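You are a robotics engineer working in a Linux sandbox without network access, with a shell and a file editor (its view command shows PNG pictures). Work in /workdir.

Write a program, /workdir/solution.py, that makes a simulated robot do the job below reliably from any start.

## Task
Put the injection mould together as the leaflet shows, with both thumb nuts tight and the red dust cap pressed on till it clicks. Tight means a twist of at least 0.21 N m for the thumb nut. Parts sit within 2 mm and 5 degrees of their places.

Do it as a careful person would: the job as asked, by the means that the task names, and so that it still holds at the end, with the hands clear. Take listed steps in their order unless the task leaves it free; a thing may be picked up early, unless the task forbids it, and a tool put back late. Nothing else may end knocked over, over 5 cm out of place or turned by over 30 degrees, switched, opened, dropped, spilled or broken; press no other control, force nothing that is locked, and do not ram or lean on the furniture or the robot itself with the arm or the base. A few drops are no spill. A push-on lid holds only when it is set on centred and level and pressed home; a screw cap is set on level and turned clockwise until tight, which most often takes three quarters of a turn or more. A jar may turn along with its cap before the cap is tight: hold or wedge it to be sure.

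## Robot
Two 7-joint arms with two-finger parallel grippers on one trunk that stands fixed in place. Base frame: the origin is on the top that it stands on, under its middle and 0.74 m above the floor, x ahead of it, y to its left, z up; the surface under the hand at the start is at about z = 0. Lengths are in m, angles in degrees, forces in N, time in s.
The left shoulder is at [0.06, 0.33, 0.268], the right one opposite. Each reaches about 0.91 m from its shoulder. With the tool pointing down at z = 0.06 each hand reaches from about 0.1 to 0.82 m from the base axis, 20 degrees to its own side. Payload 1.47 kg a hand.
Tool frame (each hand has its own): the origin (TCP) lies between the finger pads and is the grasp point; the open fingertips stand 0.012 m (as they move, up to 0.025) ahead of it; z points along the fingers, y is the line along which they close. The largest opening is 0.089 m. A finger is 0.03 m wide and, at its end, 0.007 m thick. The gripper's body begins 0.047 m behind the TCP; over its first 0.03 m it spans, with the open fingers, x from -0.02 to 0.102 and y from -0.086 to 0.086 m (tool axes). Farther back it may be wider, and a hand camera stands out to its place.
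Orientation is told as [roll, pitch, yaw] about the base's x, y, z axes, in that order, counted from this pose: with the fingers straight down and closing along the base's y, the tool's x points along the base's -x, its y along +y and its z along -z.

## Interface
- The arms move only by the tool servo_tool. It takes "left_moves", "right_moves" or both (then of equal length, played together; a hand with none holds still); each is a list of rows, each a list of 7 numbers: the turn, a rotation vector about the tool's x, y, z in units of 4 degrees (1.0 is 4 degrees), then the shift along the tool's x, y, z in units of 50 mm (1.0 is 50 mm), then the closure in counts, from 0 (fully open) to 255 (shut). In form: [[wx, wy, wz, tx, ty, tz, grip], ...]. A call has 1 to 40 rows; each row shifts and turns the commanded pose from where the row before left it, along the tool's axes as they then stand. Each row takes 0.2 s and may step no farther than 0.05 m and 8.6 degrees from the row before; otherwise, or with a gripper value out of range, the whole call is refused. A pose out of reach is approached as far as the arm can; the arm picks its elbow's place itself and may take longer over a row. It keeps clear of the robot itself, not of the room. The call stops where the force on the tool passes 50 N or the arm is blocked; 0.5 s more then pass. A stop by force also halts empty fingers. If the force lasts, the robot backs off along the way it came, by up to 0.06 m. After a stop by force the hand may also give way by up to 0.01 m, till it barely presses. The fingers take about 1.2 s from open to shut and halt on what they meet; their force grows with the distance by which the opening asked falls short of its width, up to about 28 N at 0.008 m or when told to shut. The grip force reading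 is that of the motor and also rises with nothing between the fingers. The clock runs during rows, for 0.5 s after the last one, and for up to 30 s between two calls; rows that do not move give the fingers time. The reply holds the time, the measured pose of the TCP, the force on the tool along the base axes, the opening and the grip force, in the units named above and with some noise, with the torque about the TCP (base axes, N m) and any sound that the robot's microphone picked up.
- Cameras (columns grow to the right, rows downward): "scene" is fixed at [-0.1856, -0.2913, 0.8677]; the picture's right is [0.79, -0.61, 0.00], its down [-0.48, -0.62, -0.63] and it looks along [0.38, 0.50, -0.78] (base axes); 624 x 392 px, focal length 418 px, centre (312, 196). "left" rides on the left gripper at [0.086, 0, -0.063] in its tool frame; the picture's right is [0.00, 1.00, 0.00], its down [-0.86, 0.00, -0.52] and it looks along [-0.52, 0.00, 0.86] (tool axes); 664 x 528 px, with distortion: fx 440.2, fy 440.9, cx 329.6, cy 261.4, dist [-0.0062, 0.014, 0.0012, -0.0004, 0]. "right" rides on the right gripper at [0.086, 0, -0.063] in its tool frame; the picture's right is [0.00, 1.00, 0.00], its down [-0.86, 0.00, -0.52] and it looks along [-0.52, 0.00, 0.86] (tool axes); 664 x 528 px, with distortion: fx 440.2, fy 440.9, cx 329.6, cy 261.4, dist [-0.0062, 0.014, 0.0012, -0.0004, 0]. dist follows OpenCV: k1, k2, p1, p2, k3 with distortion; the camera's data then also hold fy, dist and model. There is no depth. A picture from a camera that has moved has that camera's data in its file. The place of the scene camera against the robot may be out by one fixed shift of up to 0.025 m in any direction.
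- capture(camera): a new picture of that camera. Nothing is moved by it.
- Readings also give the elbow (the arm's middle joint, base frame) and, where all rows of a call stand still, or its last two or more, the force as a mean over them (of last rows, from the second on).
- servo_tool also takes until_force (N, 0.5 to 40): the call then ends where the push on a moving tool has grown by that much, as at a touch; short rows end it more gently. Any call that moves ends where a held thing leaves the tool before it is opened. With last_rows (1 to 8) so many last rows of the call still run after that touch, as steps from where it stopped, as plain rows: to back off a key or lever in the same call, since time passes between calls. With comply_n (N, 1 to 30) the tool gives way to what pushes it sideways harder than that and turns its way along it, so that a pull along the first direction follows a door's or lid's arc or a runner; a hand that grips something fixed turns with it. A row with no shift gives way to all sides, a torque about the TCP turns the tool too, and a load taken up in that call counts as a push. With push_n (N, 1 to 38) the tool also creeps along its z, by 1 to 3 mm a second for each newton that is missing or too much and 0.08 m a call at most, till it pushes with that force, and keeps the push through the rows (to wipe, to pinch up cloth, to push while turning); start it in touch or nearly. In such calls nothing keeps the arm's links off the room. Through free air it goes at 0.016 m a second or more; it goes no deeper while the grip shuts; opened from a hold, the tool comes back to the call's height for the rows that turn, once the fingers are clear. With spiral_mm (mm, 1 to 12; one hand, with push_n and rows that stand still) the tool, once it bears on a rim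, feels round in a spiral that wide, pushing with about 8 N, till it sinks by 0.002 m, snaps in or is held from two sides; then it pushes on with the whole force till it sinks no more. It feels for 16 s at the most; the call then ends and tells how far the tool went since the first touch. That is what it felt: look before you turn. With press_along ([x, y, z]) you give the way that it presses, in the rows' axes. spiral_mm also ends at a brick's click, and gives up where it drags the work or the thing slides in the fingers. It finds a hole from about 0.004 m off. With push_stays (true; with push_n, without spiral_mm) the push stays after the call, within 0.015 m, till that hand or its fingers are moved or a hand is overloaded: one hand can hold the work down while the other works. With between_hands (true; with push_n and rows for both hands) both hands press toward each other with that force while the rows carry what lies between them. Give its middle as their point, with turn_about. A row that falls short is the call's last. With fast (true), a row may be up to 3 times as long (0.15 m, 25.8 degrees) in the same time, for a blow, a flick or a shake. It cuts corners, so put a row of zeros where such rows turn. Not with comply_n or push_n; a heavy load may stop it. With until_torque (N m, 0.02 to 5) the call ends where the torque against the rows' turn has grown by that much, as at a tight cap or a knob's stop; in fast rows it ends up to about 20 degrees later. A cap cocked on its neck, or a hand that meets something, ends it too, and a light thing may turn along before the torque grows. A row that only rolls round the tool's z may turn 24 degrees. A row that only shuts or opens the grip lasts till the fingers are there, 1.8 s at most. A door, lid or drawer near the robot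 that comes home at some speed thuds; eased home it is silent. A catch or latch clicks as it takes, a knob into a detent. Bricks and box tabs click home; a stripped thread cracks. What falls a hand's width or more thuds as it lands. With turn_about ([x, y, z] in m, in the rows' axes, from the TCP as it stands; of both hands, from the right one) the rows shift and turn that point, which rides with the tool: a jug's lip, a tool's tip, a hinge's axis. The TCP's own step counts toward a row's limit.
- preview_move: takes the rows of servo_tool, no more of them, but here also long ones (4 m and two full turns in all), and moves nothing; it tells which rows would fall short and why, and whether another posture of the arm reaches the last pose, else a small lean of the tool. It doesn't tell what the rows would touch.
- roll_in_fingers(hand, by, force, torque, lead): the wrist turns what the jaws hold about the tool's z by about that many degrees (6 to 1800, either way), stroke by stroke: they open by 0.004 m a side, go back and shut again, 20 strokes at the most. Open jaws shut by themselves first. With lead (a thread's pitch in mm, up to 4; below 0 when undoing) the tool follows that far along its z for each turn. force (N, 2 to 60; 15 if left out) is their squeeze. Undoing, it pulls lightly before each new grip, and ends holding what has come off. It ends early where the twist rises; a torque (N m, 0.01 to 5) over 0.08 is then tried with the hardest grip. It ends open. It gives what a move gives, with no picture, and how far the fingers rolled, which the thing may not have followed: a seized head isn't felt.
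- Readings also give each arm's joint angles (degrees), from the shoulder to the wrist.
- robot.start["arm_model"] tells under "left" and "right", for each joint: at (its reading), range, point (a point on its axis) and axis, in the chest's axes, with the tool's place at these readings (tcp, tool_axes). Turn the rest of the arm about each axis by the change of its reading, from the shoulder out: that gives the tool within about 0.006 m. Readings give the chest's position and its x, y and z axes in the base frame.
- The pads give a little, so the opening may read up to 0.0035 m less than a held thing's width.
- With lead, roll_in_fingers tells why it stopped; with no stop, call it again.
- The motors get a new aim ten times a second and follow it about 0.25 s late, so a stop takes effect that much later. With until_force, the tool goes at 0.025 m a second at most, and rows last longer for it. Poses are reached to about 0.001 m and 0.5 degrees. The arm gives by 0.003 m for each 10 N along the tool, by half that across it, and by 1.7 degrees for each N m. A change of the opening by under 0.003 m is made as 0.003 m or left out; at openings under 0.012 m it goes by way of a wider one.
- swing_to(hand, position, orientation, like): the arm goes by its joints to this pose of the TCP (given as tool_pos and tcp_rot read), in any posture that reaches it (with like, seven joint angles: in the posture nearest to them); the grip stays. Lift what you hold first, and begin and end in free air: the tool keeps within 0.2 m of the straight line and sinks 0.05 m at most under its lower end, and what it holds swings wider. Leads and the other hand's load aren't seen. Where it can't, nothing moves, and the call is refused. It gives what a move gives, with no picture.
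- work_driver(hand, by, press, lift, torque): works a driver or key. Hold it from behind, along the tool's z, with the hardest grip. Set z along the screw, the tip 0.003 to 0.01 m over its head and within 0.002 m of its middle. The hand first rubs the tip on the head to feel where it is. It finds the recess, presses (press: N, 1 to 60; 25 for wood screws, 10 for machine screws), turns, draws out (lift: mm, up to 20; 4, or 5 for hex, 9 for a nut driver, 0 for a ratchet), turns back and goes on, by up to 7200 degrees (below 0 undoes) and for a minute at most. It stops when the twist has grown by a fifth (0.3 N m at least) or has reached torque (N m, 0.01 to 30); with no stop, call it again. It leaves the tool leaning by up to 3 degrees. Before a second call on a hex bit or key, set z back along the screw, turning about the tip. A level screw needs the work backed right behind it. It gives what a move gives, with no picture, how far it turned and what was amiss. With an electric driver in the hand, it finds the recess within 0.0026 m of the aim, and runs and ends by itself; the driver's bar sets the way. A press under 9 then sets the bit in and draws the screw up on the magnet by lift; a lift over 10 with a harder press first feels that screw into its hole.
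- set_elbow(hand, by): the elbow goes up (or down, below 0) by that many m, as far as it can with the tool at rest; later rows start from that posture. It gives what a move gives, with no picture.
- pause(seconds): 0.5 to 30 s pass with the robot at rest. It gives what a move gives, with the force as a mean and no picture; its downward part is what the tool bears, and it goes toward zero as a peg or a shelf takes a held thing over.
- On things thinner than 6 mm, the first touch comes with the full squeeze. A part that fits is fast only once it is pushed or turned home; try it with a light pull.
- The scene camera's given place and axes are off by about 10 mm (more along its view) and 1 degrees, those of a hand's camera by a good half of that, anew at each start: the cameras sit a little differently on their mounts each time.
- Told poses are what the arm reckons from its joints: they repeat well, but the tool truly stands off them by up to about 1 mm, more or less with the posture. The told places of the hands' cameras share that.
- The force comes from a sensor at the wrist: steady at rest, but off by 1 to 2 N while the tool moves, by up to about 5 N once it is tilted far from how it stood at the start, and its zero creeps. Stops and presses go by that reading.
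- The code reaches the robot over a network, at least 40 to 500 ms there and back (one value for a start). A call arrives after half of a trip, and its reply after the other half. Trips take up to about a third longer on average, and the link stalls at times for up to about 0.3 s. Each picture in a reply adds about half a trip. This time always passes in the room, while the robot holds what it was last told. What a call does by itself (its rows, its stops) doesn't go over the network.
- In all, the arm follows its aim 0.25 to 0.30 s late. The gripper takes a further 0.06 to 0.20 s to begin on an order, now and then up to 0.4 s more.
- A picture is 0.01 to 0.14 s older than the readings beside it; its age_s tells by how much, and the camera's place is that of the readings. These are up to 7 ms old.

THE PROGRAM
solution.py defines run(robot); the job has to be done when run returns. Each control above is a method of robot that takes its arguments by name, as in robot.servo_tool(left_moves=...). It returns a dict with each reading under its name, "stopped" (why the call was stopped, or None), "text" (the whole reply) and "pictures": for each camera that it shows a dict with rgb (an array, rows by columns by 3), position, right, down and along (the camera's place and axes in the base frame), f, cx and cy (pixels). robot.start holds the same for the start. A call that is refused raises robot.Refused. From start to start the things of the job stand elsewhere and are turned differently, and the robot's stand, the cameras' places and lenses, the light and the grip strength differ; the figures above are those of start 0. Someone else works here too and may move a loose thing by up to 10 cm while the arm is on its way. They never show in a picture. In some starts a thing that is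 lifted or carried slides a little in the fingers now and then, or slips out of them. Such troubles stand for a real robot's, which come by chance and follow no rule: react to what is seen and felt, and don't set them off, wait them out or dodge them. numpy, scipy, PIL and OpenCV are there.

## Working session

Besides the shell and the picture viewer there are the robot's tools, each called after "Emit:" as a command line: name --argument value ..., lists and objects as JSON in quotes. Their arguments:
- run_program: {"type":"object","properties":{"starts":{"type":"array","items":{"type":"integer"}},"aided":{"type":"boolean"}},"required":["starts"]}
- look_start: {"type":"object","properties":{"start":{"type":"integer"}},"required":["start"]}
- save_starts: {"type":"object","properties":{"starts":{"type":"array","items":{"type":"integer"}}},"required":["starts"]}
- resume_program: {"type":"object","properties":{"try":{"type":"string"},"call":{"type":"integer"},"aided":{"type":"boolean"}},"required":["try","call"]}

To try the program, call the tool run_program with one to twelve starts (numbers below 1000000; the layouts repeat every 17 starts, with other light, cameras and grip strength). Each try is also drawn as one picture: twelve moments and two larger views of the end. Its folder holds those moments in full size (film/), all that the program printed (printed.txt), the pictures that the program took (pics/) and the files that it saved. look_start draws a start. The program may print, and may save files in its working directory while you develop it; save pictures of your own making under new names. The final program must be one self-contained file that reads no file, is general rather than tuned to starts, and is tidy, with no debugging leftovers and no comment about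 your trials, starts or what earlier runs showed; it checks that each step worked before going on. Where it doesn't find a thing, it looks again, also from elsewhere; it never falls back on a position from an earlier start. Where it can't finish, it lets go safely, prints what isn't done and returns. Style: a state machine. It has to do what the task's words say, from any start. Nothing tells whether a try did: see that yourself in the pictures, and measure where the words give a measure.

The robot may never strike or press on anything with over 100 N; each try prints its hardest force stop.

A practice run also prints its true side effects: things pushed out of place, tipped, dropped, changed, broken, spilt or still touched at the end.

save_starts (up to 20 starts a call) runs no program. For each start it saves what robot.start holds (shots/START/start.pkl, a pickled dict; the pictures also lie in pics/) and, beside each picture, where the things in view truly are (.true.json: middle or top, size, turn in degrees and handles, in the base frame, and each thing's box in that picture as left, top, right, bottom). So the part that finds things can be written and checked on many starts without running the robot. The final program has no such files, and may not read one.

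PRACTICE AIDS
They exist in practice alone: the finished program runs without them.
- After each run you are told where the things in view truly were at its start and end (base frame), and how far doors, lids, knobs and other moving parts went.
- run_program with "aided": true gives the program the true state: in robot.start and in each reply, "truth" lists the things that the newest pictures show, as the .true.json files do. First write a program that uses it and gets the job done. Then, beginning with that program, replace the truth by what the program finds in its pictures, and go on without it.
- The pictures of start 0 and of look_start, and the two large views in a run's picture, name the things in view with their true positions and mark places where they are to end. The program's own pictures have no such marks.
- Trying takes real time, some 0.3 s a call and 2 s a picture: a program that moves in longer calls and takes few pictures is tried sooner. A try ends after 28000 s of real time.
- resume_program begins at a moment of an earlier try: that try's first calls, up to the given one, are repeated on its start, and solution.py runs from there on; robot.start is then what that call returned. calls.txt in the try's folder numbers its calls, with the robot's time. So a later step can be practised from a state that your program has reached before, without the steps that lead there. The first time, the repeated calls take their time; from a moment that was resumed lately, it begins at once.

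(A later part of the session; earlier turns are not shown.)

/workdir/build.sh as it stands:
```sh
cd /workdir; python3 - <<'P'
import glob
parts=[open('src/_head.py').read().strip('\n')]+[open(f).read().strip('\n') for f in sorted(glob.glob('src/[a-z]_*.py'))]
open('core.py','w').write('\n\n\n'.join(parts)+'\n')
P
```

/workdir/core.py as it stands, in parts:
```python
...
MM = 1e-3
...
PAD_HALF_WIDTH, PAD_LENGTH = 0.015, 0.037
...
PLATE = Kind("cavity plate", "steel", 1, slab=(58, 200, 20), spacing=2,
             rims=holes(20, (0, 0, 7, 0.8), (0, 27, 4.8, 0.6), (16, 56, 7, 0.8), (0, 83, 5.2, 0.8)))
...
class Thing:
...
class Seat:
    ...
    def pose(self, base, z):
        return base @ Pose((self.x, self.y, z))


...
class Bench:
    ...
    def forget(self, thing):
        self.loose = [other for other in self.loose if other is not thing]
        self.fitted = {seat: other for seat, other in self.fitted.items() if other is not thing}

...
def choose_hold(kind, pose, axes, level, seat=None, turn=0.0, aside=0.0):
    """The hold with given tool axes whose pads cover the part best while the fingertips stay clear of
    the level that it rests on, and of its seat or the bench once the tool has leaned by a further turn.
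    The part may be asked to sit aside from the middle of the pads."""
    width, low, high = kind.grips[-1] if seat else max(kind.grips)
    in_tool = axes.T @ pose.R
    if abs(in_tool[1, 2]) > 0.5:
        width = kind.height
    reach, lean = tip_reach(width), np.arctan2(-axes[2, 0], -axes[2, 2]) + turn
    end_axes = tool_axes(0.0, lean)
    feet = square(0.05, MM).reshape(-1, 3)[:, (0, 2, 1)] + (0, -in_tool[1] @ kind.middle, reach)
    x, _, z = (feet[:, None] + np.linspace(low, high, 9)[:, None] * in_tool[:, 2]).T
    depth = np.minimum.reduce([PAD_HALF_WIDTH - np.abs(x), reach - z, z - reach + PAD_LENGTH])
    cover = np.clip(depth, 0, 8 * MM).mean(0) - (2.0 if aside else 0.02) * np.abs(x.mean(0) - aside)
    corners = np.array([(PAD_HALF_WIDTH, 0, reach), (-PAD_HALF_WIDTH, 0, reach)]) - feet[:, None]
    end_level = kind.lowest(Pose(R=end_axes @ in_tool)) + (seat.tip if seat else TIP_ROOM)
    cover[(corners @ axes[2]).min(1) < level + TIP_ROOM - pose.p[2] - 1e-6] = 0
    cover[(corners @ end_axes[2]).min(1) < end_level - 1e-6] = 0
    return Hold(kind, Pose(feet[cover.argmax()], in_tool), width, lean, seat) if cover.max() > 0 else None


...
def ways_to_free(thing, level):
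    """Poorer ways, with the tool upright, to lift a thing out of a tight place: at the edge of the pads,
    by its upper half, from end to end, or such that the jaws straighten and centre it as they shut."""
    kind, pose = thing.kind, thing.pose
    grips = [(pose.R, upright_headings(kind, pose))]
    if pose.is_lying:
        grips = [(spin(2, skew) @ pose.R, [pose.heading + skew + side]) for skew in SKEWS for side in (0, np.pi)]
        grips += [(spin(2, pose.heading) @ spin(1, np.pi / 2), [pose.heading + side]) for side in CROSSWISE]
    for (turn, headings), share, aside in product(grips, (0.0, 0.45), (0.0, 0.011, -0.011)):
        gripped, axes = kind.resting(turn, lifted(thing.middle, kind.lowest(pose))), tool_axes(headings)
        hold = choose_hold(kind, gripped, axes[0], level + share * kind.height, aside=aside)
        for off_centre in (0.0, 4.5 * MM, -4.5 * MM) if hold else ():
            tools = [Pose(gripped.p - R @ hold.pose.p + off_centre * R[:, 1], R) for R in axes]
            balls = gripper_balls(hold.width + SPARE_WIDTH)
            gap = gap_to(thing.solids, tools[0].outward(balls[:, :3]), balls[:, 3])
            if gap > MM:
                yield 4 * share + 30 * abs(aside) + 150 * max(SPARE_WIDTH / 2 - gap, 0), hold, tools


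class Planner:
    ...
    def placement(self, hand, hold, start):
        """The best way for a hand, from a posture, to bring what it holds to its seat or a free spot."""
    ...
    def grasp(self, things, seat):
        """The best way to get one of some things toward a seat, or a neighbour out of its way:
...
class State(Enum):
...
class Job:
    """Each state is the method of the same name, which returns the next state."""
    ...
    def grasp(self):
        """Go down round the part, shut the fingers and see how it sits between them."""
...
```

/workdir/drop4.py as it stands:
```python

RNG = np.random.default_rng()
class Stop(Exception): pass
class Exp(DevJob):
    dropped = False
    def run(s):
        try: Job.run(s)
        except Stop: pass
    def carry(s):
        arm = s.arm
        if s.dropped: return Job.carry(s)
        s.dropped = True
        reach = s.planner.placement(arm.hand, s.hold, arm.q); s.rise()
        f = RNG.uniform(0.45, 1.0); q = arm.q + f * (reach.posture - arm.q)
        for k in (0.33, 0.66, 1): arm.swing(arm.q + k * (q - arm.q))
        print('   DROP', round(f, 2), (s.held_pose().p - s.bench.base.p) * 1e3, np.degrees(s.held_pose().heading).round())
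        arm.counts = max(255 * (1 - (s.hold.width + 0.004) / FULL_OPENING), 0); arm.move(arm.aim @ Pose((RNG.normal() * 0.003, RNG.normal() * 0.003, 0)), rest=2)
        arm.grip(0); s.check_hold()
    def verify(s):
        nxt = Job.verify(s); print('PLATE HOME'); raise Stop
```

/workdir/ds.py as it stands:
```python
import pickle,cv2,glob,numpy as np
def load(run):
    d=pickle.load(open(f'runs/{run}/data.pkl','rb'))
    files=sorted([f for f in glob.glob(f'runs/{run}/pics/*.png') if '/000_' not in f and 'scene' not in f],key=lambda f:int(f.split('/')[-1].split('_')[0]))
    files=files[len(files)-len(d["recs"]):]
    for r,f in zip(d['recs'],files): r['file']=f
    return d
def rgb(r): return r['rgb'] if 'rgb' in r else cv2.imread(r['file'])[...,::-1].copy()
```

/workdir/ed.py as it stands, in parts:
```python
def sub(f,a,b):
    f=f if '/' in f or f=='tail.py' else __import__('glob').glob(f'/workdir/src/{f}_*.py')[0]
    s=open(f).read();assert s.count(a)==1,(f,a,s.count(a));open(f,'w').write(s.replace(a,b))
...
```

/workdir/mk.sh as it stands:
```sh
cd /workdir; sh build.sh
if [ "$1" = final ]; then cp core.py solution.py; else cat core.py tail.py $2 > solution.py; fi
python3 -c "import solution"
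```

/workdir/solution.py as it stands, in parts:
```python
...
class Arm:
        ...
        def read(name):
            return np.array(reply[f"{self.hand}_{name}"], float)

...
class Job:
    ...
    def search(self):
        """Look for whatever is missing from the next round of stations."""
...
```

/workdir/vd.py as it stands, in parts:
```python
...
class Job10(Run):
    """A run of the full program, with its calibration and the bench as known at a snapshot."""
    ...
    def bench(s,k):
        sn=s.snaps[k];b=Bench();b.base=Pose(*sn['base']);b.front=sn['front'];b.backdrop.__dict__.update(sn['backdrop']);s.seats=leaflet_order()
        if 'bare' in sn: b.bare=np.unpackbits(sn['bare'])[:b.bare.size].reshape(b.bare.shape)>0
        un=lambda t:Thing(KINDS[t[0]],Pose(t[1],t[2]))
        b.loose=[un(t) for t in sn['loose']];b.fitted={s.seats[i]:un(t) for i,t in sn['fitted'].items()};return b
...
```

```bash
cd /workdir && cut -c1-200 runs/029_start39/log.txt | grep -v "held\|truth-est"; python3 mkres.py 021_start45 369 drop4.py
```

```text
356 0s pic0 INSPECT
== cavity plate [388.1 -61.8  10. ] tilt 0 right hd 86 lean -0 c 0.75  cpu 0
362 620s pic2 APPROACH
367 628s pic3 GRASP
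371 636s pic4 CARRY
   DROP 0.58 [ 47.  -30.6 106.8] -2.0
carry: the cavity plate is not in the fingers
378 650s pic4 RECOVER
379 652s pic4 SEARCH
   gauge cavity plate 4 [0.  1.1 2.1] 0.26
   new cavity plate[419.   1.  10.]/180 gone [] missing [] cpu 4
== cavity plate [419.   1.  10.] tilt 180 right hd 92 lean 26 c 10.89 SHIFT cpu 1
392 671s pic8 APPROACH
397 681s pic9 GRASP
401 689s pic10 CARRY
   gauge cavity plate 1 [ 0.1 -0.3 -0.6] 0.55
422 723s pic11 SET_DOWN
   call 423 servo_tool {'until_force': 3.0} stopped in row 10 (right hand): the force on the tool changed by as much as tcp [116.2  22.5 100.2] F [2.2, -2.1, -5.8] []
424 728s pic11 RECOVER
== cavity plate [395.8  25.4  99.9] tilt 90 left hd -90 lean 32 c 5.94 SHIFT cpu 1
426 736s pic11 APPROACH
447 772s pic12 GRASP
451 783s pic13 CARRY
   gauge cavity plate 1 [ 0.2  0.3 -0.1] 0.86
470 811s pic14 SET_DOWN
   call 471 servo_tool {'until_force': 3.0} stopped in row 10 (left hand): the force on the tool changed by as much as  tcp [114.9  -5.1  25.3] F [-0.1, -0.4, -3.5] []
472 816s pic14 RECOVER
== cavity plate [395.7  25.1   9.5] tilt 0 left hd 90 lean -0 c 0.62  cpu 0
474 822s pic14 APPROACH
480 828s pic15 GRASP
484 836s pic16 CARRY
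   gauge cavity plate 1 [0.  0.3 0.3] 0.74
491 847s pic17 INSERT
   call 492 servo_tool {'until_force': 8.0} stopped in row 20 (left hand): the force on the tool changed by as much as  tcp [-0.2 -0.6 53.7] F [0.8, -1.0, -5.2] []
493 853s pic17 VERIFY
   gauge cavity plate 1 [ 0.2 -0.4 -0.4] 0.83
PLATE HOME
resume at call 369
```

Emit:
resume_program --try "021_start45" --call 369 --aided true

```text
start 45: the program ran to its end; ended at 880 s after 134 calls; force stops 0; side effects: none; picture: runs/030_start45/film.png
truly, at the start (base frame, m): guide pillar middle [0.414, 0.309, 0.021], turned 168.0 degrees; guide pillar middle [0.454, 0.3, 0.021], turned -64.0 degrees; guide pillar middle [0.287, 0.154, 0.021], turned 46.0 degrees; guide pillar middle [0.372, 0.137, 0.021], turned 160.0 degrees; core insert middle [0.155, 0.05, 0.016], turned -144.0 degrees; core pin middle [0.193, -0.137, 0.027], turned -96.0 degrees; core insert middle [0.295, 0.257, 0.016], turned 61.0 degrees; core pin middle [0.188, -0.181, 0.027], turned -96.0 degrees; cavity plate middle [0.349, -0.093, 0.01], turned 66.0 degrees; sprue bush middle [0.363, -0.348, 0.02], turned 88.0 degrees; locating ring middle [0.423, -0.275, 0.005], turned 110.0 degrees; dust cap middle [0.337, -0.242, 0.006], turned -132.0 degrees; thumb nut middle [0.358, -0.307, 0.009], turned 0.0 degrees; mould leaflet middle [0.566, -0.049, 0.133], turned -92.0 degrees; pin block middle [0.187, -0.185, 0.008], turned -96.0 degrees; pillar block middle [0.21, 0.355, 0.008], turned -90.0 degrees
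truly, at the end (base frame, m): guide pillar middle [0.246, 0.014, 0.033], turned 93.0 degrees; guide pillar middle [0.214, 0.014, 0.033], turned -44.0 degrees; guide pillar middle [0.246, 0.126, 0.033], turned 175.0 degrees; core insert middle [0.23, 0.097, 0.028], turned -112.0 degrees; core insert middle [0.23, 0.043, 0.028], turned 121.0 degrees; core pin middle [0.23, 0.043, 0.034], turned -79.0 degrees; cavity plate middle [0.315, -0.017, 0.01], turned -125.0 degrees; sprue bush middle [0.363, -0.348, 0.02], turned 88.0 degrees; locating ring middle [0.423, -0.275, 0.005], turned 110.0 degrees; dust cap middle [0.337, -0.242, 0.006], turned -132.0 degrees; thumb nut middle [0.038, -0.208, 0.009], turned 147.0 degrees; thumb nut middle [0.358, -0.307, 0.009], turned 0.0 degrees
Not done: cavity plate, thumb nut, thumb nut, sprue bush, locating ring, dust cap. setbacks 4
```

```bash
cd /workdir && cut -c1-260 runs/030_start45/log.txt
```

```text
369 0s pic0 INSPECT
== cavity plate [349.4 -93.1  10. ] tilt 0 right hd -114 lean -0 c 0.67  cpu 0
375 641s pic2 APPROACH
    | truth-est [-0.6  0.6  0. ] tilt 0
392 671s pic3 GRASP
   held [-0.5  0.  23.9] open 58.0 right hd -114 lean -0 c 0.67  | truth-est [-0.3  0.5  0. ] tilt 0
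396 679s pic4 CARRY
   DROP 0.93 [ 11.4  -9.9 107.3] 178.0
carry: the cavity plate is not in the fingers
403 694s pic4 RECOVER
404 695s pic4 SEARCH
   gauge cavity plate 4 [-0.5  0.6  2.8] 0.25
   new cavity plate[330.2  59.1  10. ]/180 gone [] missing [] cpu 4
== cavity plate [330.2  59.1  10. ] tilt 180 right hd 74 lean 26 c 10.75 SHIFT cpu 0
417 718s pic8 APPROACH
    | truth-est [-0.3 -0.2 -0. ] tilt 180
422 728s pic9 GRASP
   held [ 4.2 -0.   5.4] open 58.0 right hd 74 lean 26 c 10.75  | truth-est [-0.4 -0.2 -0. ] tilt 180
426 736s pic10 CARRY
   gauge cavity plate 1 [ 0.  -0.2 -0.3] 0.45
   held [ 4.  -0.2  5.7] open 58.0 right hd -120 lean -64 c 0.85  | truth-est [-0.4  0.7 -0.9] tilt 90
440 760s pic11 SET_DOWN
   call 441 servo_tool {'until_force': 3.0} stopped in row 9 (right hand): the force on the tool changed by as much as  tcp [ 122.7 -130.4   99.9] F [-1.5, -0.8, -1.3] []
442 764s pic11 RECOVER
== cavity plate [344.8 -75.5 101. ] tilt 90 left hd -120 lean 32 c 5.97 SHIFT cpu 1
444 772s pic11 APPROACH
    | truth-est [ 0.   0.4 -1. ] tilt 90
464 810s pic12 GRASP
   held [-16.2  -0.5  21.2] open 58.0 left hd -120 lean 32 c 5.97  | truth-est [-0.4  0.3 -1. ] tilt 90
468 820s pic13 CARRY
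   call 483 swing_to {} stopped (left hand): the held thing left the tool; the commanded pose is no tcp [ 129.5 -159.8  213.2] F [-0.8, 0.2, 1.6] []
carry: stopped (left hand): the held thing left the tool; the commanded pose is now the measured one
483 844s pic13 RECOVER
recover: the cavity plate is not in the fingers
485 848s pic13 RECOVER
486 849s pic13 SEARCH
   gauge cavity plate 4 [-0.4 -0.1  3. ] 0.20
   new cavity plate[314.5 -16.4  10. ]/180 gone [] missing [] cpu 4
No cavity plate is within reach.
499 866s pic17 FINISH
Not done: cavity plate, thumb nut, thumb nut, sprue bush, locating ring, dust cap.
```

View /workdir/runs/030_start45/film.png

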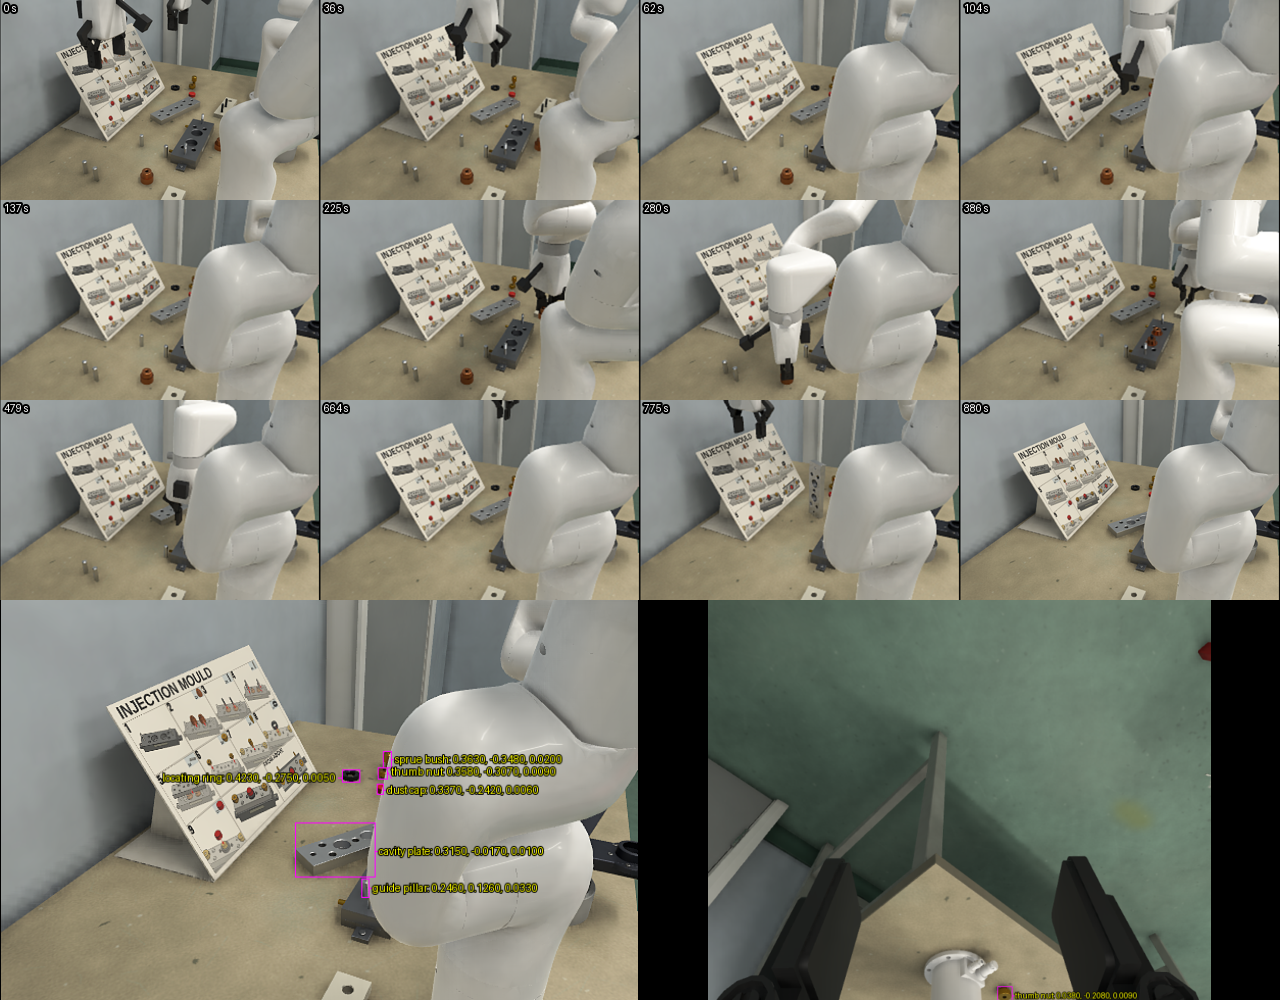

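```bash
cd /workdir && cat t54.py; cat dig.sh; grep -h "not in the fingers" runs/015_*/log.txt runs/021_*/log.txt | sed 's/^[a-z_]*: //' | sort | uniq -c; grep -c "not in the fingers" runs/021_*/log.txt
```

```text
from vd import *
def desc(r):
    R = r.tool.R; return f"{r.hand} hd {np.degrees(np.arctan2(R[0,1],-R[1,1])):.0f} lean {np.degrees(np.arctan2(-R[2,0],-R[2,2])):.0f} c {r.cost:.2f}"
for name in ('022_start44','023_start44','024_start44','025_start44','026_start44'):
    r=Job10(name);vs=r.views('search');k=max(i for i,s in enumerate(r.snaps) if s['state']=='SEARCH');b=r.bench(k)
    b.find_anywhere(PLATE,vs);th=[t for t in b.loose if t.kind is PLATE];p=th[0].pose
    print(name,np.degrees(p.tilt),p.p,evidence(CAVITIES,p if p.tilt<1 else PLATE.end_for_end(p),vs,b.solids(th[0])))
    P=Planner(b);seat=r.seats[8]
    for step in range(3):
        t0=time.time();plan=P.grasp(th,seat)
        if not plan: print('  none');break
        re,t,h=plan;b.forget(t);pl=P.placement(re.hand,h,re.posture);part=pl.tool@h.pose
        print('  ',desc(re),h.pose.p*1e3,'->',desc(pl),'tilt',np.degrees(h.tilt).round(),Thing(PLATE,part).middle*1e3,'seat' if h.seat else '',round(time.time()-t0,1))
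        if h.seat: break
        th=[Thing(PLATE,part)];b.loose+=th
# digest of the setbacks in a batch
for d in runs/$1_start*; do echo "#### $d"; awk '/^==/{last=$0;shown=0} /^[a-z_]+: |REFUSED|0 N \(the r|^No |Trace/{if(!shown){print substr(last,1,100);shown=1}; print "  " substr($0,1,120)} /^   new/&&shown{print substr($0,1,130)} /SHIFT/{print substr($0,1,100);shown=1}' $d/log.txt | uniq -c | cut -c6- ; done
      4 the core insert is not in the fingers
      3 the core pin is not in the fingers
      3 the dust cap is not in the fingers
      9 the guide pillar is not in the fingers
      1 the sprue bush is not in the fingers
      8 the thumb nut is not in the fingers
runs/021_start36/log.txt:4
runs/021_start37/log.txt:0
runs/021_start38/log.txt:0
runs/021_start39/log.txt:0
runs/021_start40/log.txt:1
runs/021_start41/log.txt:0
runs/021_start42/log.txt:3
runs/021_start43/log.txt:0
runs/021_start44/log.txt:0
runs/021_start45/log.txt:2
runs/021_start46/log.txt:0
runs/021_start47/log.txt:0
```

```bash
cd /workdir && cp -r src old/src_before_slabaside && cat ed.py && python3 - <<'P'
from ed import *
sub('h',"""    depth = np.minimum.reduce([PAD_HALF_WIDTH - np.abs(x), reach - z, z - reach + PAD_LENGTH])
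""","""    across = x if kind.is_round else x - aside
    depth = np.minimum.reduce([PAD_HALF_WIDTH - np.abs(across), reach - z, z - reach + PAD_LENGTH])
""")
sub('h',"""    for (turn, headings), share, aside in product(grips, (0.0, 0.45), (0.0, 0.011, -0.011)):
""","""    asides = np.array([0, 11, -11] if kind.is_round else [0, 14, -14, 28, -28]) * MM
    for (turn, headings), share, aside in product(grips, (0.0, 0.45), asides):
""")
P
sh build.sh
cat > t55.py <<'P'
from vd import *
def desc(r):
    R = r.tool.R; return f"{r.hand} hd {np.degrees(np.arctan2(R[0,1],-R[1,1])):.0f} lean {np.degrees(np.arctan2(-R[2,0],-R[2,2])):.0f} c {r.cost:.2f}"
r=Job10('030_start45');k=max(i for i,s in enumerate(r.snaps) if s['state']=='CHOOSE');b=r.bench(k)
th=[t for t in b.loose if t.kind is PLATE];P=Planner(b);seat=r.seats[8]
for step in range(4):
    t0=time.time();plan=P.grasp(th,seat)
    if not plan: print('  none');break
    re,t,h=plan;b.forget(t);pl=P.placement(re.hand,h,re.posture);part=pl.tool@h.pose
    print('  ',desc(re),h.pose.p*1e3,'->',desc(pl),'tilt',np.degrees(h.tilt).round(),Thing(PLATE,part).middle*1e3,'seat' if h.seat else '',round(time.time()-t0,1))
    if h.seat: break
    th=[Thing(PLATE,part)];b.loose+=th
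P
python3 t55.py
```

```text
def sub(f,a,b):
    f=f if '/' in f or f=='tail.py' else __import__('glob').glob(f'/workdir/src/{f}_*.py')[0]
    s=open(f).read();assert s.count(a)==1,(f,a,s.count(a));open(f,'w').write(s.replace(a,b))
def between(f,a,b,new):
    f=__import__('glob').glob(f'/workdir/src/{f}_*.py')[0];s=open(f).read();i=s.index(a);j=s.index(b,i);open(f,'w').write(s[:i]+new+s[j:])
   left hd -125 lean -0 c 16.51 [28.   0.   3.2] -> left hd -120 lean -0 c 0.33 tilt 180.0 [344.73 -75.    10.  ]  1.1
   right hd 60 lean 26 c 10.95 [3.  0.  6.2] -> right hd -120 lean -64 c 0.86 tilt 90.0 [344.73 -75.   100.  ]  0.7
   left hd -120 lean 32 c 5.98 [-17.   -0.   21.2] -> left hd 90 lean -58 c 1.73 tilt 0.0 [344.73 -75.    10.  ]  0.9
   right hd -90 lean -0 c 0.68 [ 0.   0.  24.2] -> right hd -90 lean 0 c 0.90 tilt 0.0 [229.73  70.58  40.  ] seat 0.1
```

```bash
cd /workdir && cat > stop_plate.py <<'P'

class Stop(Exception): pass
class Exp(DevJob):
    def run(s):
        try: Job.run(s)
        except Stop: pass
    def verify(s):
        nxt = Job.verify(s); print('PLATE HOME'); raise Stop
P
python3 mkres.py 030_start45 499 stop_plate.py; tail -25 runs/030_start45/calls.txt | cut -c1-150
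```

```text
resume at call 499
479 838.4 s swing_to
480 839.5 s swing_to
481 840.7 s swing_to
482 842.9 s swing_to
483 844.5 s swing_to
484 845.8 s pause
485 847.7 s servo_tool
486 848.9 s pause
487 850.9 s swing_to
488 852.2 s servo_tool
489 853.4 s pause
490 853.6 s capture
491 856.6 s swing_to
492 857.8 s pause
493 858.0 s capture
494 860.9 s swing_to
495 862.1 s pause
496 862.3 s capture
497 865.2 s swing_to
498 866.5 s pause
499 866.7 s capture
500 873.4 s swing_to
501 875.6 s swing_to
502 878.2 s swing_to
503 880.1 s swing_to
```

Emit:
resume_program --try "030_start45" --call 499 --aided true

```text
start 45: the program ran to its end; ended at 1135 s after 149 calls; force stops 0; side effects: none; picture: runs/031_start45/film.png
truly, at the start (base frame, m): guide pillar middle [0.414, 0.309, 0.021], turned 168.0 degrees; guide pillar middle [0.454, 0.3, 0.021], turned -64.0 degrees; guide pillar middle [0.287, 0.154, 0.021], turned 46.0 degrees; guide pillar middle [0.372, 0.137, 0.021], turned 160.0 degrees; core insert middle [0.155, 0.05, 0.016], turned -144.0 degrees; core pin middle [0.193, -0.137, 0.027], turned -96.0 degrees; core insert middle [0.295, 0.257, 0.016], turned 61.0 degrees; core pin middle [0.188, -0.181, 0.027], turned -96.0 degrees; cavity plate middle [0.349, -0.093, 0.01], turned 66.0 degrees; sprue bush middle [0.363, -0.348, 0.02], turned 88.0 degrees; locating ring middle [0.423, -0.275, 0.005], turned 110.0 degrees; dust cap middle [0.337, -0.242, 0.006], turned -132.0 degrees; thumb nut middle [0.358, -0.307, 0.009], turned 0.0 degrees; mould leaflet middle [0.566, -0.049, 0.133], turned -92.0 degrees; pin block middle [0.187, -0.185, 0.008], turned -96.0 degrees; pillar block middle [0.21, 0.355, 0.008], turned -90.0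 degrees
truly, at the end (base frame, m): guide pillar middle [0.246, 0.014, 0.033], turned 94.0 degrees; guide pillar middle [0.214, 0.126, 0.033], turned -34.0 degrees; guide pillar middle [0.214, 0.014, 0.033], turned -44.0 degrees; guide pillar middle [0.246, 0.126, 0.033], turned 174.0 degrees; core insert middle [0.23, 0.097, 0.028], turned -112.0 degrees; core pin middle [0.23, 0.097, 0.034], turned -80.0 degrees; core insert middle [0.23, 0.043, 0.028], turned 121.0 degrees; core pin middle [0.23, 0.043, 0.034], turned -79.0 degrees; cavity plate middle [0.23, 0.07, 0.04], turned -90.0 degrees; pin block middle [0.187, -0.185, 0.008], turned -96.0 degrees; pillar block middle [0.21, 0.355, 0.008], turned -90.0 degrees; mould leaflet middle [0.566, -0.049, 0.133], turned -92.0 degrees
PLATE HOME setbacks 3
```

```bash
cd /workdir && cut -c1-200 runs/031_start45/log.txt
```

```text
499 0s pic0 INSPECT
== cavity plate [314.5 -16.4  10. ] tilt 180 left hd -125 lean -0 c 16.51 SHIFT cpu 1
505 874s pic2 APPROACH
approach: the cavity plate is no longer where it was
510 880s pic3 RECOVER
511 881s pic3 SEARCH
   gauge cavity plate 4 [ 0.5  0.4 -2.8] 0.24
   new cavity plate[332.5  63.4  10. ]/180 gone [] missing [] cpu 5
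== cavity plate [332.5  63.4  10. ] tilt 180 right hd 90 lean 26 c 10.82 SHIFT cpu 0
524 901s pic7 APPROACH
    | truth-est [-0.4  0.1  0. ] tilt 180
544 938s pic8 GRASP
   held [2.6 0.2 6.5] open 58.0 right hd 90 lean 26 c 10.82  | truth-est [-0.7  1.3  0. ] tilt 180
548 947s pic9 CARRY
   gauge cavity plate 1 [ 0.1 -0.2  1.1] 0.46
   held [ 3.6 -0.   6.2] open 58.0 right hd -120 lean -64 c 0.88  | truth-est [ 0.3  0.8 -1. ] tilt 90
561 972s pic10 SET_DOWN
   call 562 servo_tool {'until_force': 3.0} stopped in row 9 (right hand): the force on the tool changed by as much as  tcp [ 122.9 -130.5  100.5] F [-1.9, -0.4, -1.2] []
563 976s pic10 RECOVER
== cavity plate [344.9 -75.8 101. ] tilt 90 left hd -119 lean 32 c 6.10 SHIFT cpu 1
565 984s pic10 APPROACH
    | truth-est [ 0.5  0.9 -1. ] tilt 90
587 1020s pic11 GRASP
   held [-16.8  -0.4  21.2] open 58.0 left hd -119 lean 32 c 6.10  | truth-est [ 0.  1. -1.] tilt 90
591 1030s pic12 CARRY
   gauge cavity plate 1 [ 0.1  0.6 -0.7] 0.84
   held [-17.   -0.4  22.1] open 58.0 left hd 90 lean -58 c 1.85  | truth-est [0.6 0.3 0.3] tilt 0
604 1055s pic13 SET_DOWN
   call 605 servo_tool {'until_force': 3.0} stopped in row 10 (left hand): the force on the tool changed by as much as  tcp [ 115.8 -154.7   26. ] F [0.0, 0.6, -0.4] []
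606 1060s pic13 RECOVER
== cavity plate [345.1 -74.3   9.9] tilt 0 right hd 90 lean -0 c 0.64  cpu 0
608 1066s pic13 APPROACH
    | truth-est [0.3 1.2 0.1] tilt 0
630 1103s pic14 GRASP
   held [ 1.1  0.2 24.6] open 58.0 right hd 90 lean -0 c 0.64  | truth-est [-0.4  0.9  0.1] tilt 0
634 1111s pic15 CARRY
   gauge cavity plate 1 [-0.  -0.1 -0.2] 0.77
   held [ 1.   0.1 24.7] open 58.0 right hd 90 lean -0 c 0.79  | truth-est [-0.1  0.1  0.7] tilt 0
643 1125s pic16 INSERT
   call 644 servo_tool {'until_force': 8.0} stopped in row 19 (right hand): the force on the tool changed by as much as tcp [ 0.2 -1.6 54.7] F [-0.1, 0.6, -5.0] []
645 1132s pic16 VERIFY
   gauge cavity plate 1 [ 0.   0.1 -0.3] 0.82
PLATE HOME
```

```bash
cd /workdir && cat > force_aside.py <<'P'

class Stop(Exception): pass
_wh, _wf = ways_to_hold, ways_to_free
class Exp(DevJob):
    forced = False
    def run(s):
        try: Job.run(s)
        except Stop: pass
    def choose(s):
        global ways_to_hold, ways_to_free
        if s.forced: return Job.choose(s)
        ways_to_hold = lambda *a: iter(())
        ways_to_free = lambda *a: (w for w in _wf(*a) if abs(w[1].pose.p[0]) > 0.02)
        nxt = Job.choose(s); ways_to_hold, ways_to_free = _wh, _wf
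        s.forced = nxt is State.APPROACH
        return nxt
    def verify(s):
        nxt = Job.verify(s); print('PLATE HOME'); raise Stop
P
python3 mkres.py 021_start39 356 force_aside.py
```

```text
resume at call 356
```

Emit:
resume_program --try "021_start39" --call 356 --aided true

```text
start 39: the program ran to its end; ended at 710 s after 57 calls; force stops 0; side effects: none; picture: runs/032_start39/film.png
truly, at the start (base frame, m): guide pillar middle [0.168, 0.249, 0.021], turned 83.0 degrees; guide pillar middle [0.392, 0.272, 0.021], turned 135.0 degrees; guide pillar middle [0.276, 0.451, 0.021], turned 160.0 degrees; core insert middle [0.183, 0.093, 0.016], turned 3.0 degrees; core insert middle [0.118, 0.136, 0.016], turned -10.0 degrees; cavity plate middle [0.389, -0.062, 0.01], turned 86.0 degrees; sprue bush middle [0.266, -0.187, 0.02], turned 16.0 degrees; locating ring middle [0.432, 0.173, 0.005], turned -33.0 degrees; dust cap middle [0.275, -0.251, 0.006], turned -50.0 degrees; thumb nut middle [0.455, -0.365, 0.009], turned -21.0 degrees; thumb nut middle [0.4, -0.243, 0.009], turned -45.0 degrees; mould leaflet middle [0.595, -0.105, 0.133], turned -94.0 degrees; pillar block middle [0.26, 0.305, 0.008], turned -90.0 degrees; pin block middle [0.15, -0.123, 0.008], turned -88.0 degrees
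truly, at the end (base frame, m): guide pillar middle [0.264, -0.036, 0.033], turned 38.0 degrees; guide pillar middle [0.296, 0.076, 0.033], turned 46.0 degrees; guide pillar middle [0.264, 0.076, 0.033], turned 22.0 degrees; guide pillar middle [0.296, -0.036, 0.033], turned 55.0 degrees; core insert middle [0.28, 0.047, 0.028], turned -27.0 degrees; core pin middle [0.28, 0.047, 0.034], turned -43.0 degrees; core insert middle [0.28, -0.006, 0.028], turned -6.0 degrees; core pin middle [0.28, -0.007, 0.034], turned -48.0 degrees; cavity plate middle [0.28, 0.02, 0.04], turned 90.0 degrees; sprue bush middle [0.266, -0.187, 0.02], turned 16.0 degrees; dust cap middle [0.275, -0.251, 0.006], turned -50.0 degrees; thumb nut middle [0.455, -0.365, 0.009], turned -21.0 degrees; thumb nut middle [0.4, -0.243, 0.009], turned -45.0 degrees; pin block middle [0.15, -0.123, 0.008], turned -88.0 degrees; pillar block middle [0.26, 0.305, 0.008], turned -90.0 degrees; mould leaflet middle [0.595, -0.105, 0.133], turned -94.0 degrees
PLATE HOME setbacks 1
```

```bash
cd /workdir && cut -c1-200 runs/032_start39/log.txt; sh mk.sh final; awk 'length>120' solution.py | wc -l; python3 -m pyflakes solution.py 2>&1 | head; python3 - <<'P'
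import re,ast,collections
s=open('/workdir/solution.py').read()
t=ast.parse(s)
names=set()
for n in ast.walk(t):
    if isinstance(n,(ast.FunctionDef,ast.ClassDef)): names.add(n.name)
    if isinstance(n,ast.Name) and isinstance(n.ctx,ast.Store): names.add(n.id)
    if isinstance(n,ast.Attribute) and isinstance(n.ctx,ast.Store): names.add(n.attr)
    if isinstance(n,ast.alias): names.add(n.asname or n.name)
words=collections.Counter(re.findall(r'\w+',s))
print([n for n in names if words[n]<2])
print([l for l in s.split('\n') if re.search(r'truth|debug|open\(|pickle|trial|start \d',l)])
P
```

```text
356 0s pic0 INSPECT
== cavity plate [388.1 -61.8  10. ] tilt 0 left hd 86 lean -0 c 4.30 SHIFT cpu 0
362 619s pic2 APPROACH
    | truth-est [-0.5 -1.2  0. ] tilt 0
377 646s pic3 GRASP
   held [28.1 -0.  22.7] open 58.0 left hd 86 lean -0 c 4.30  | truth-est [-0.2 -1.7  0. ] tilt 0
381 655s pic4 CARRY
   gauge cavity plate 1 [ 0.2 -0.8 -0.8] 0.81
   held [27.3  0.2 23.5] open 58.0 left hd 90 lean -0 c 0.30  | truth-est [-0.4 -1.1  0.9] tilt 0
388 668s pic5 SET_DOWN
   call 389 servo_tool {'until_force': 3.0} stopped in row 9 (left hand): the force on the tool changed by as much as w tcp [115.  -24.2  23.3] F [0.3, -0.6, -5.3] []
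390 672s pic5 RECOVER
== cavity plate [395.8  23.9   9.8] tilt 0 left hd 90 lean -0 c 0.64  cpu 0
392 678s pic5 APPROACH
    | truth-est [-0.2 -0.4  0.2] tilt 0
397 682s pic6 GRASP
   held [ 0.3  0.1 24.4] open 58.0 left hd 90 lean 0 c 0.64  | truth-est [-1.  -1.   0.2] tilt 0
401 690s pic7 CARRY
   gauge cavity plate 1 [ 0.  -0.2 -0.4] 0.74
   held [ 0.   0.1 24.8] open 58.0 left hd 90 lean -0 c 0.83  | truth-est [-0.2 -0.   0.2] tilt 0
408 701s pic8 INSERT
   call 409 servo_tool {'until_force': 8.0} stopped in row 19 (left hand): the force on the tool changed by as much as  tcp [-0.2  0.2 54.5] F [0.3, -0.8, -4.8] []
410 708s pic8 VERIFY
   gauge cavity plate 1 [ 0.2 -0.1 -0.5] 0.83
PLATE HOME
0
python3.13: No module named pyflakes
['tighten', '__matmul__', 'press', 'recover', 'choose', 'verify', 'inspect', 'search', 'take_stock', 'calibrate', 'survey', 'set_down', 'approach', 'finish']
[]
```

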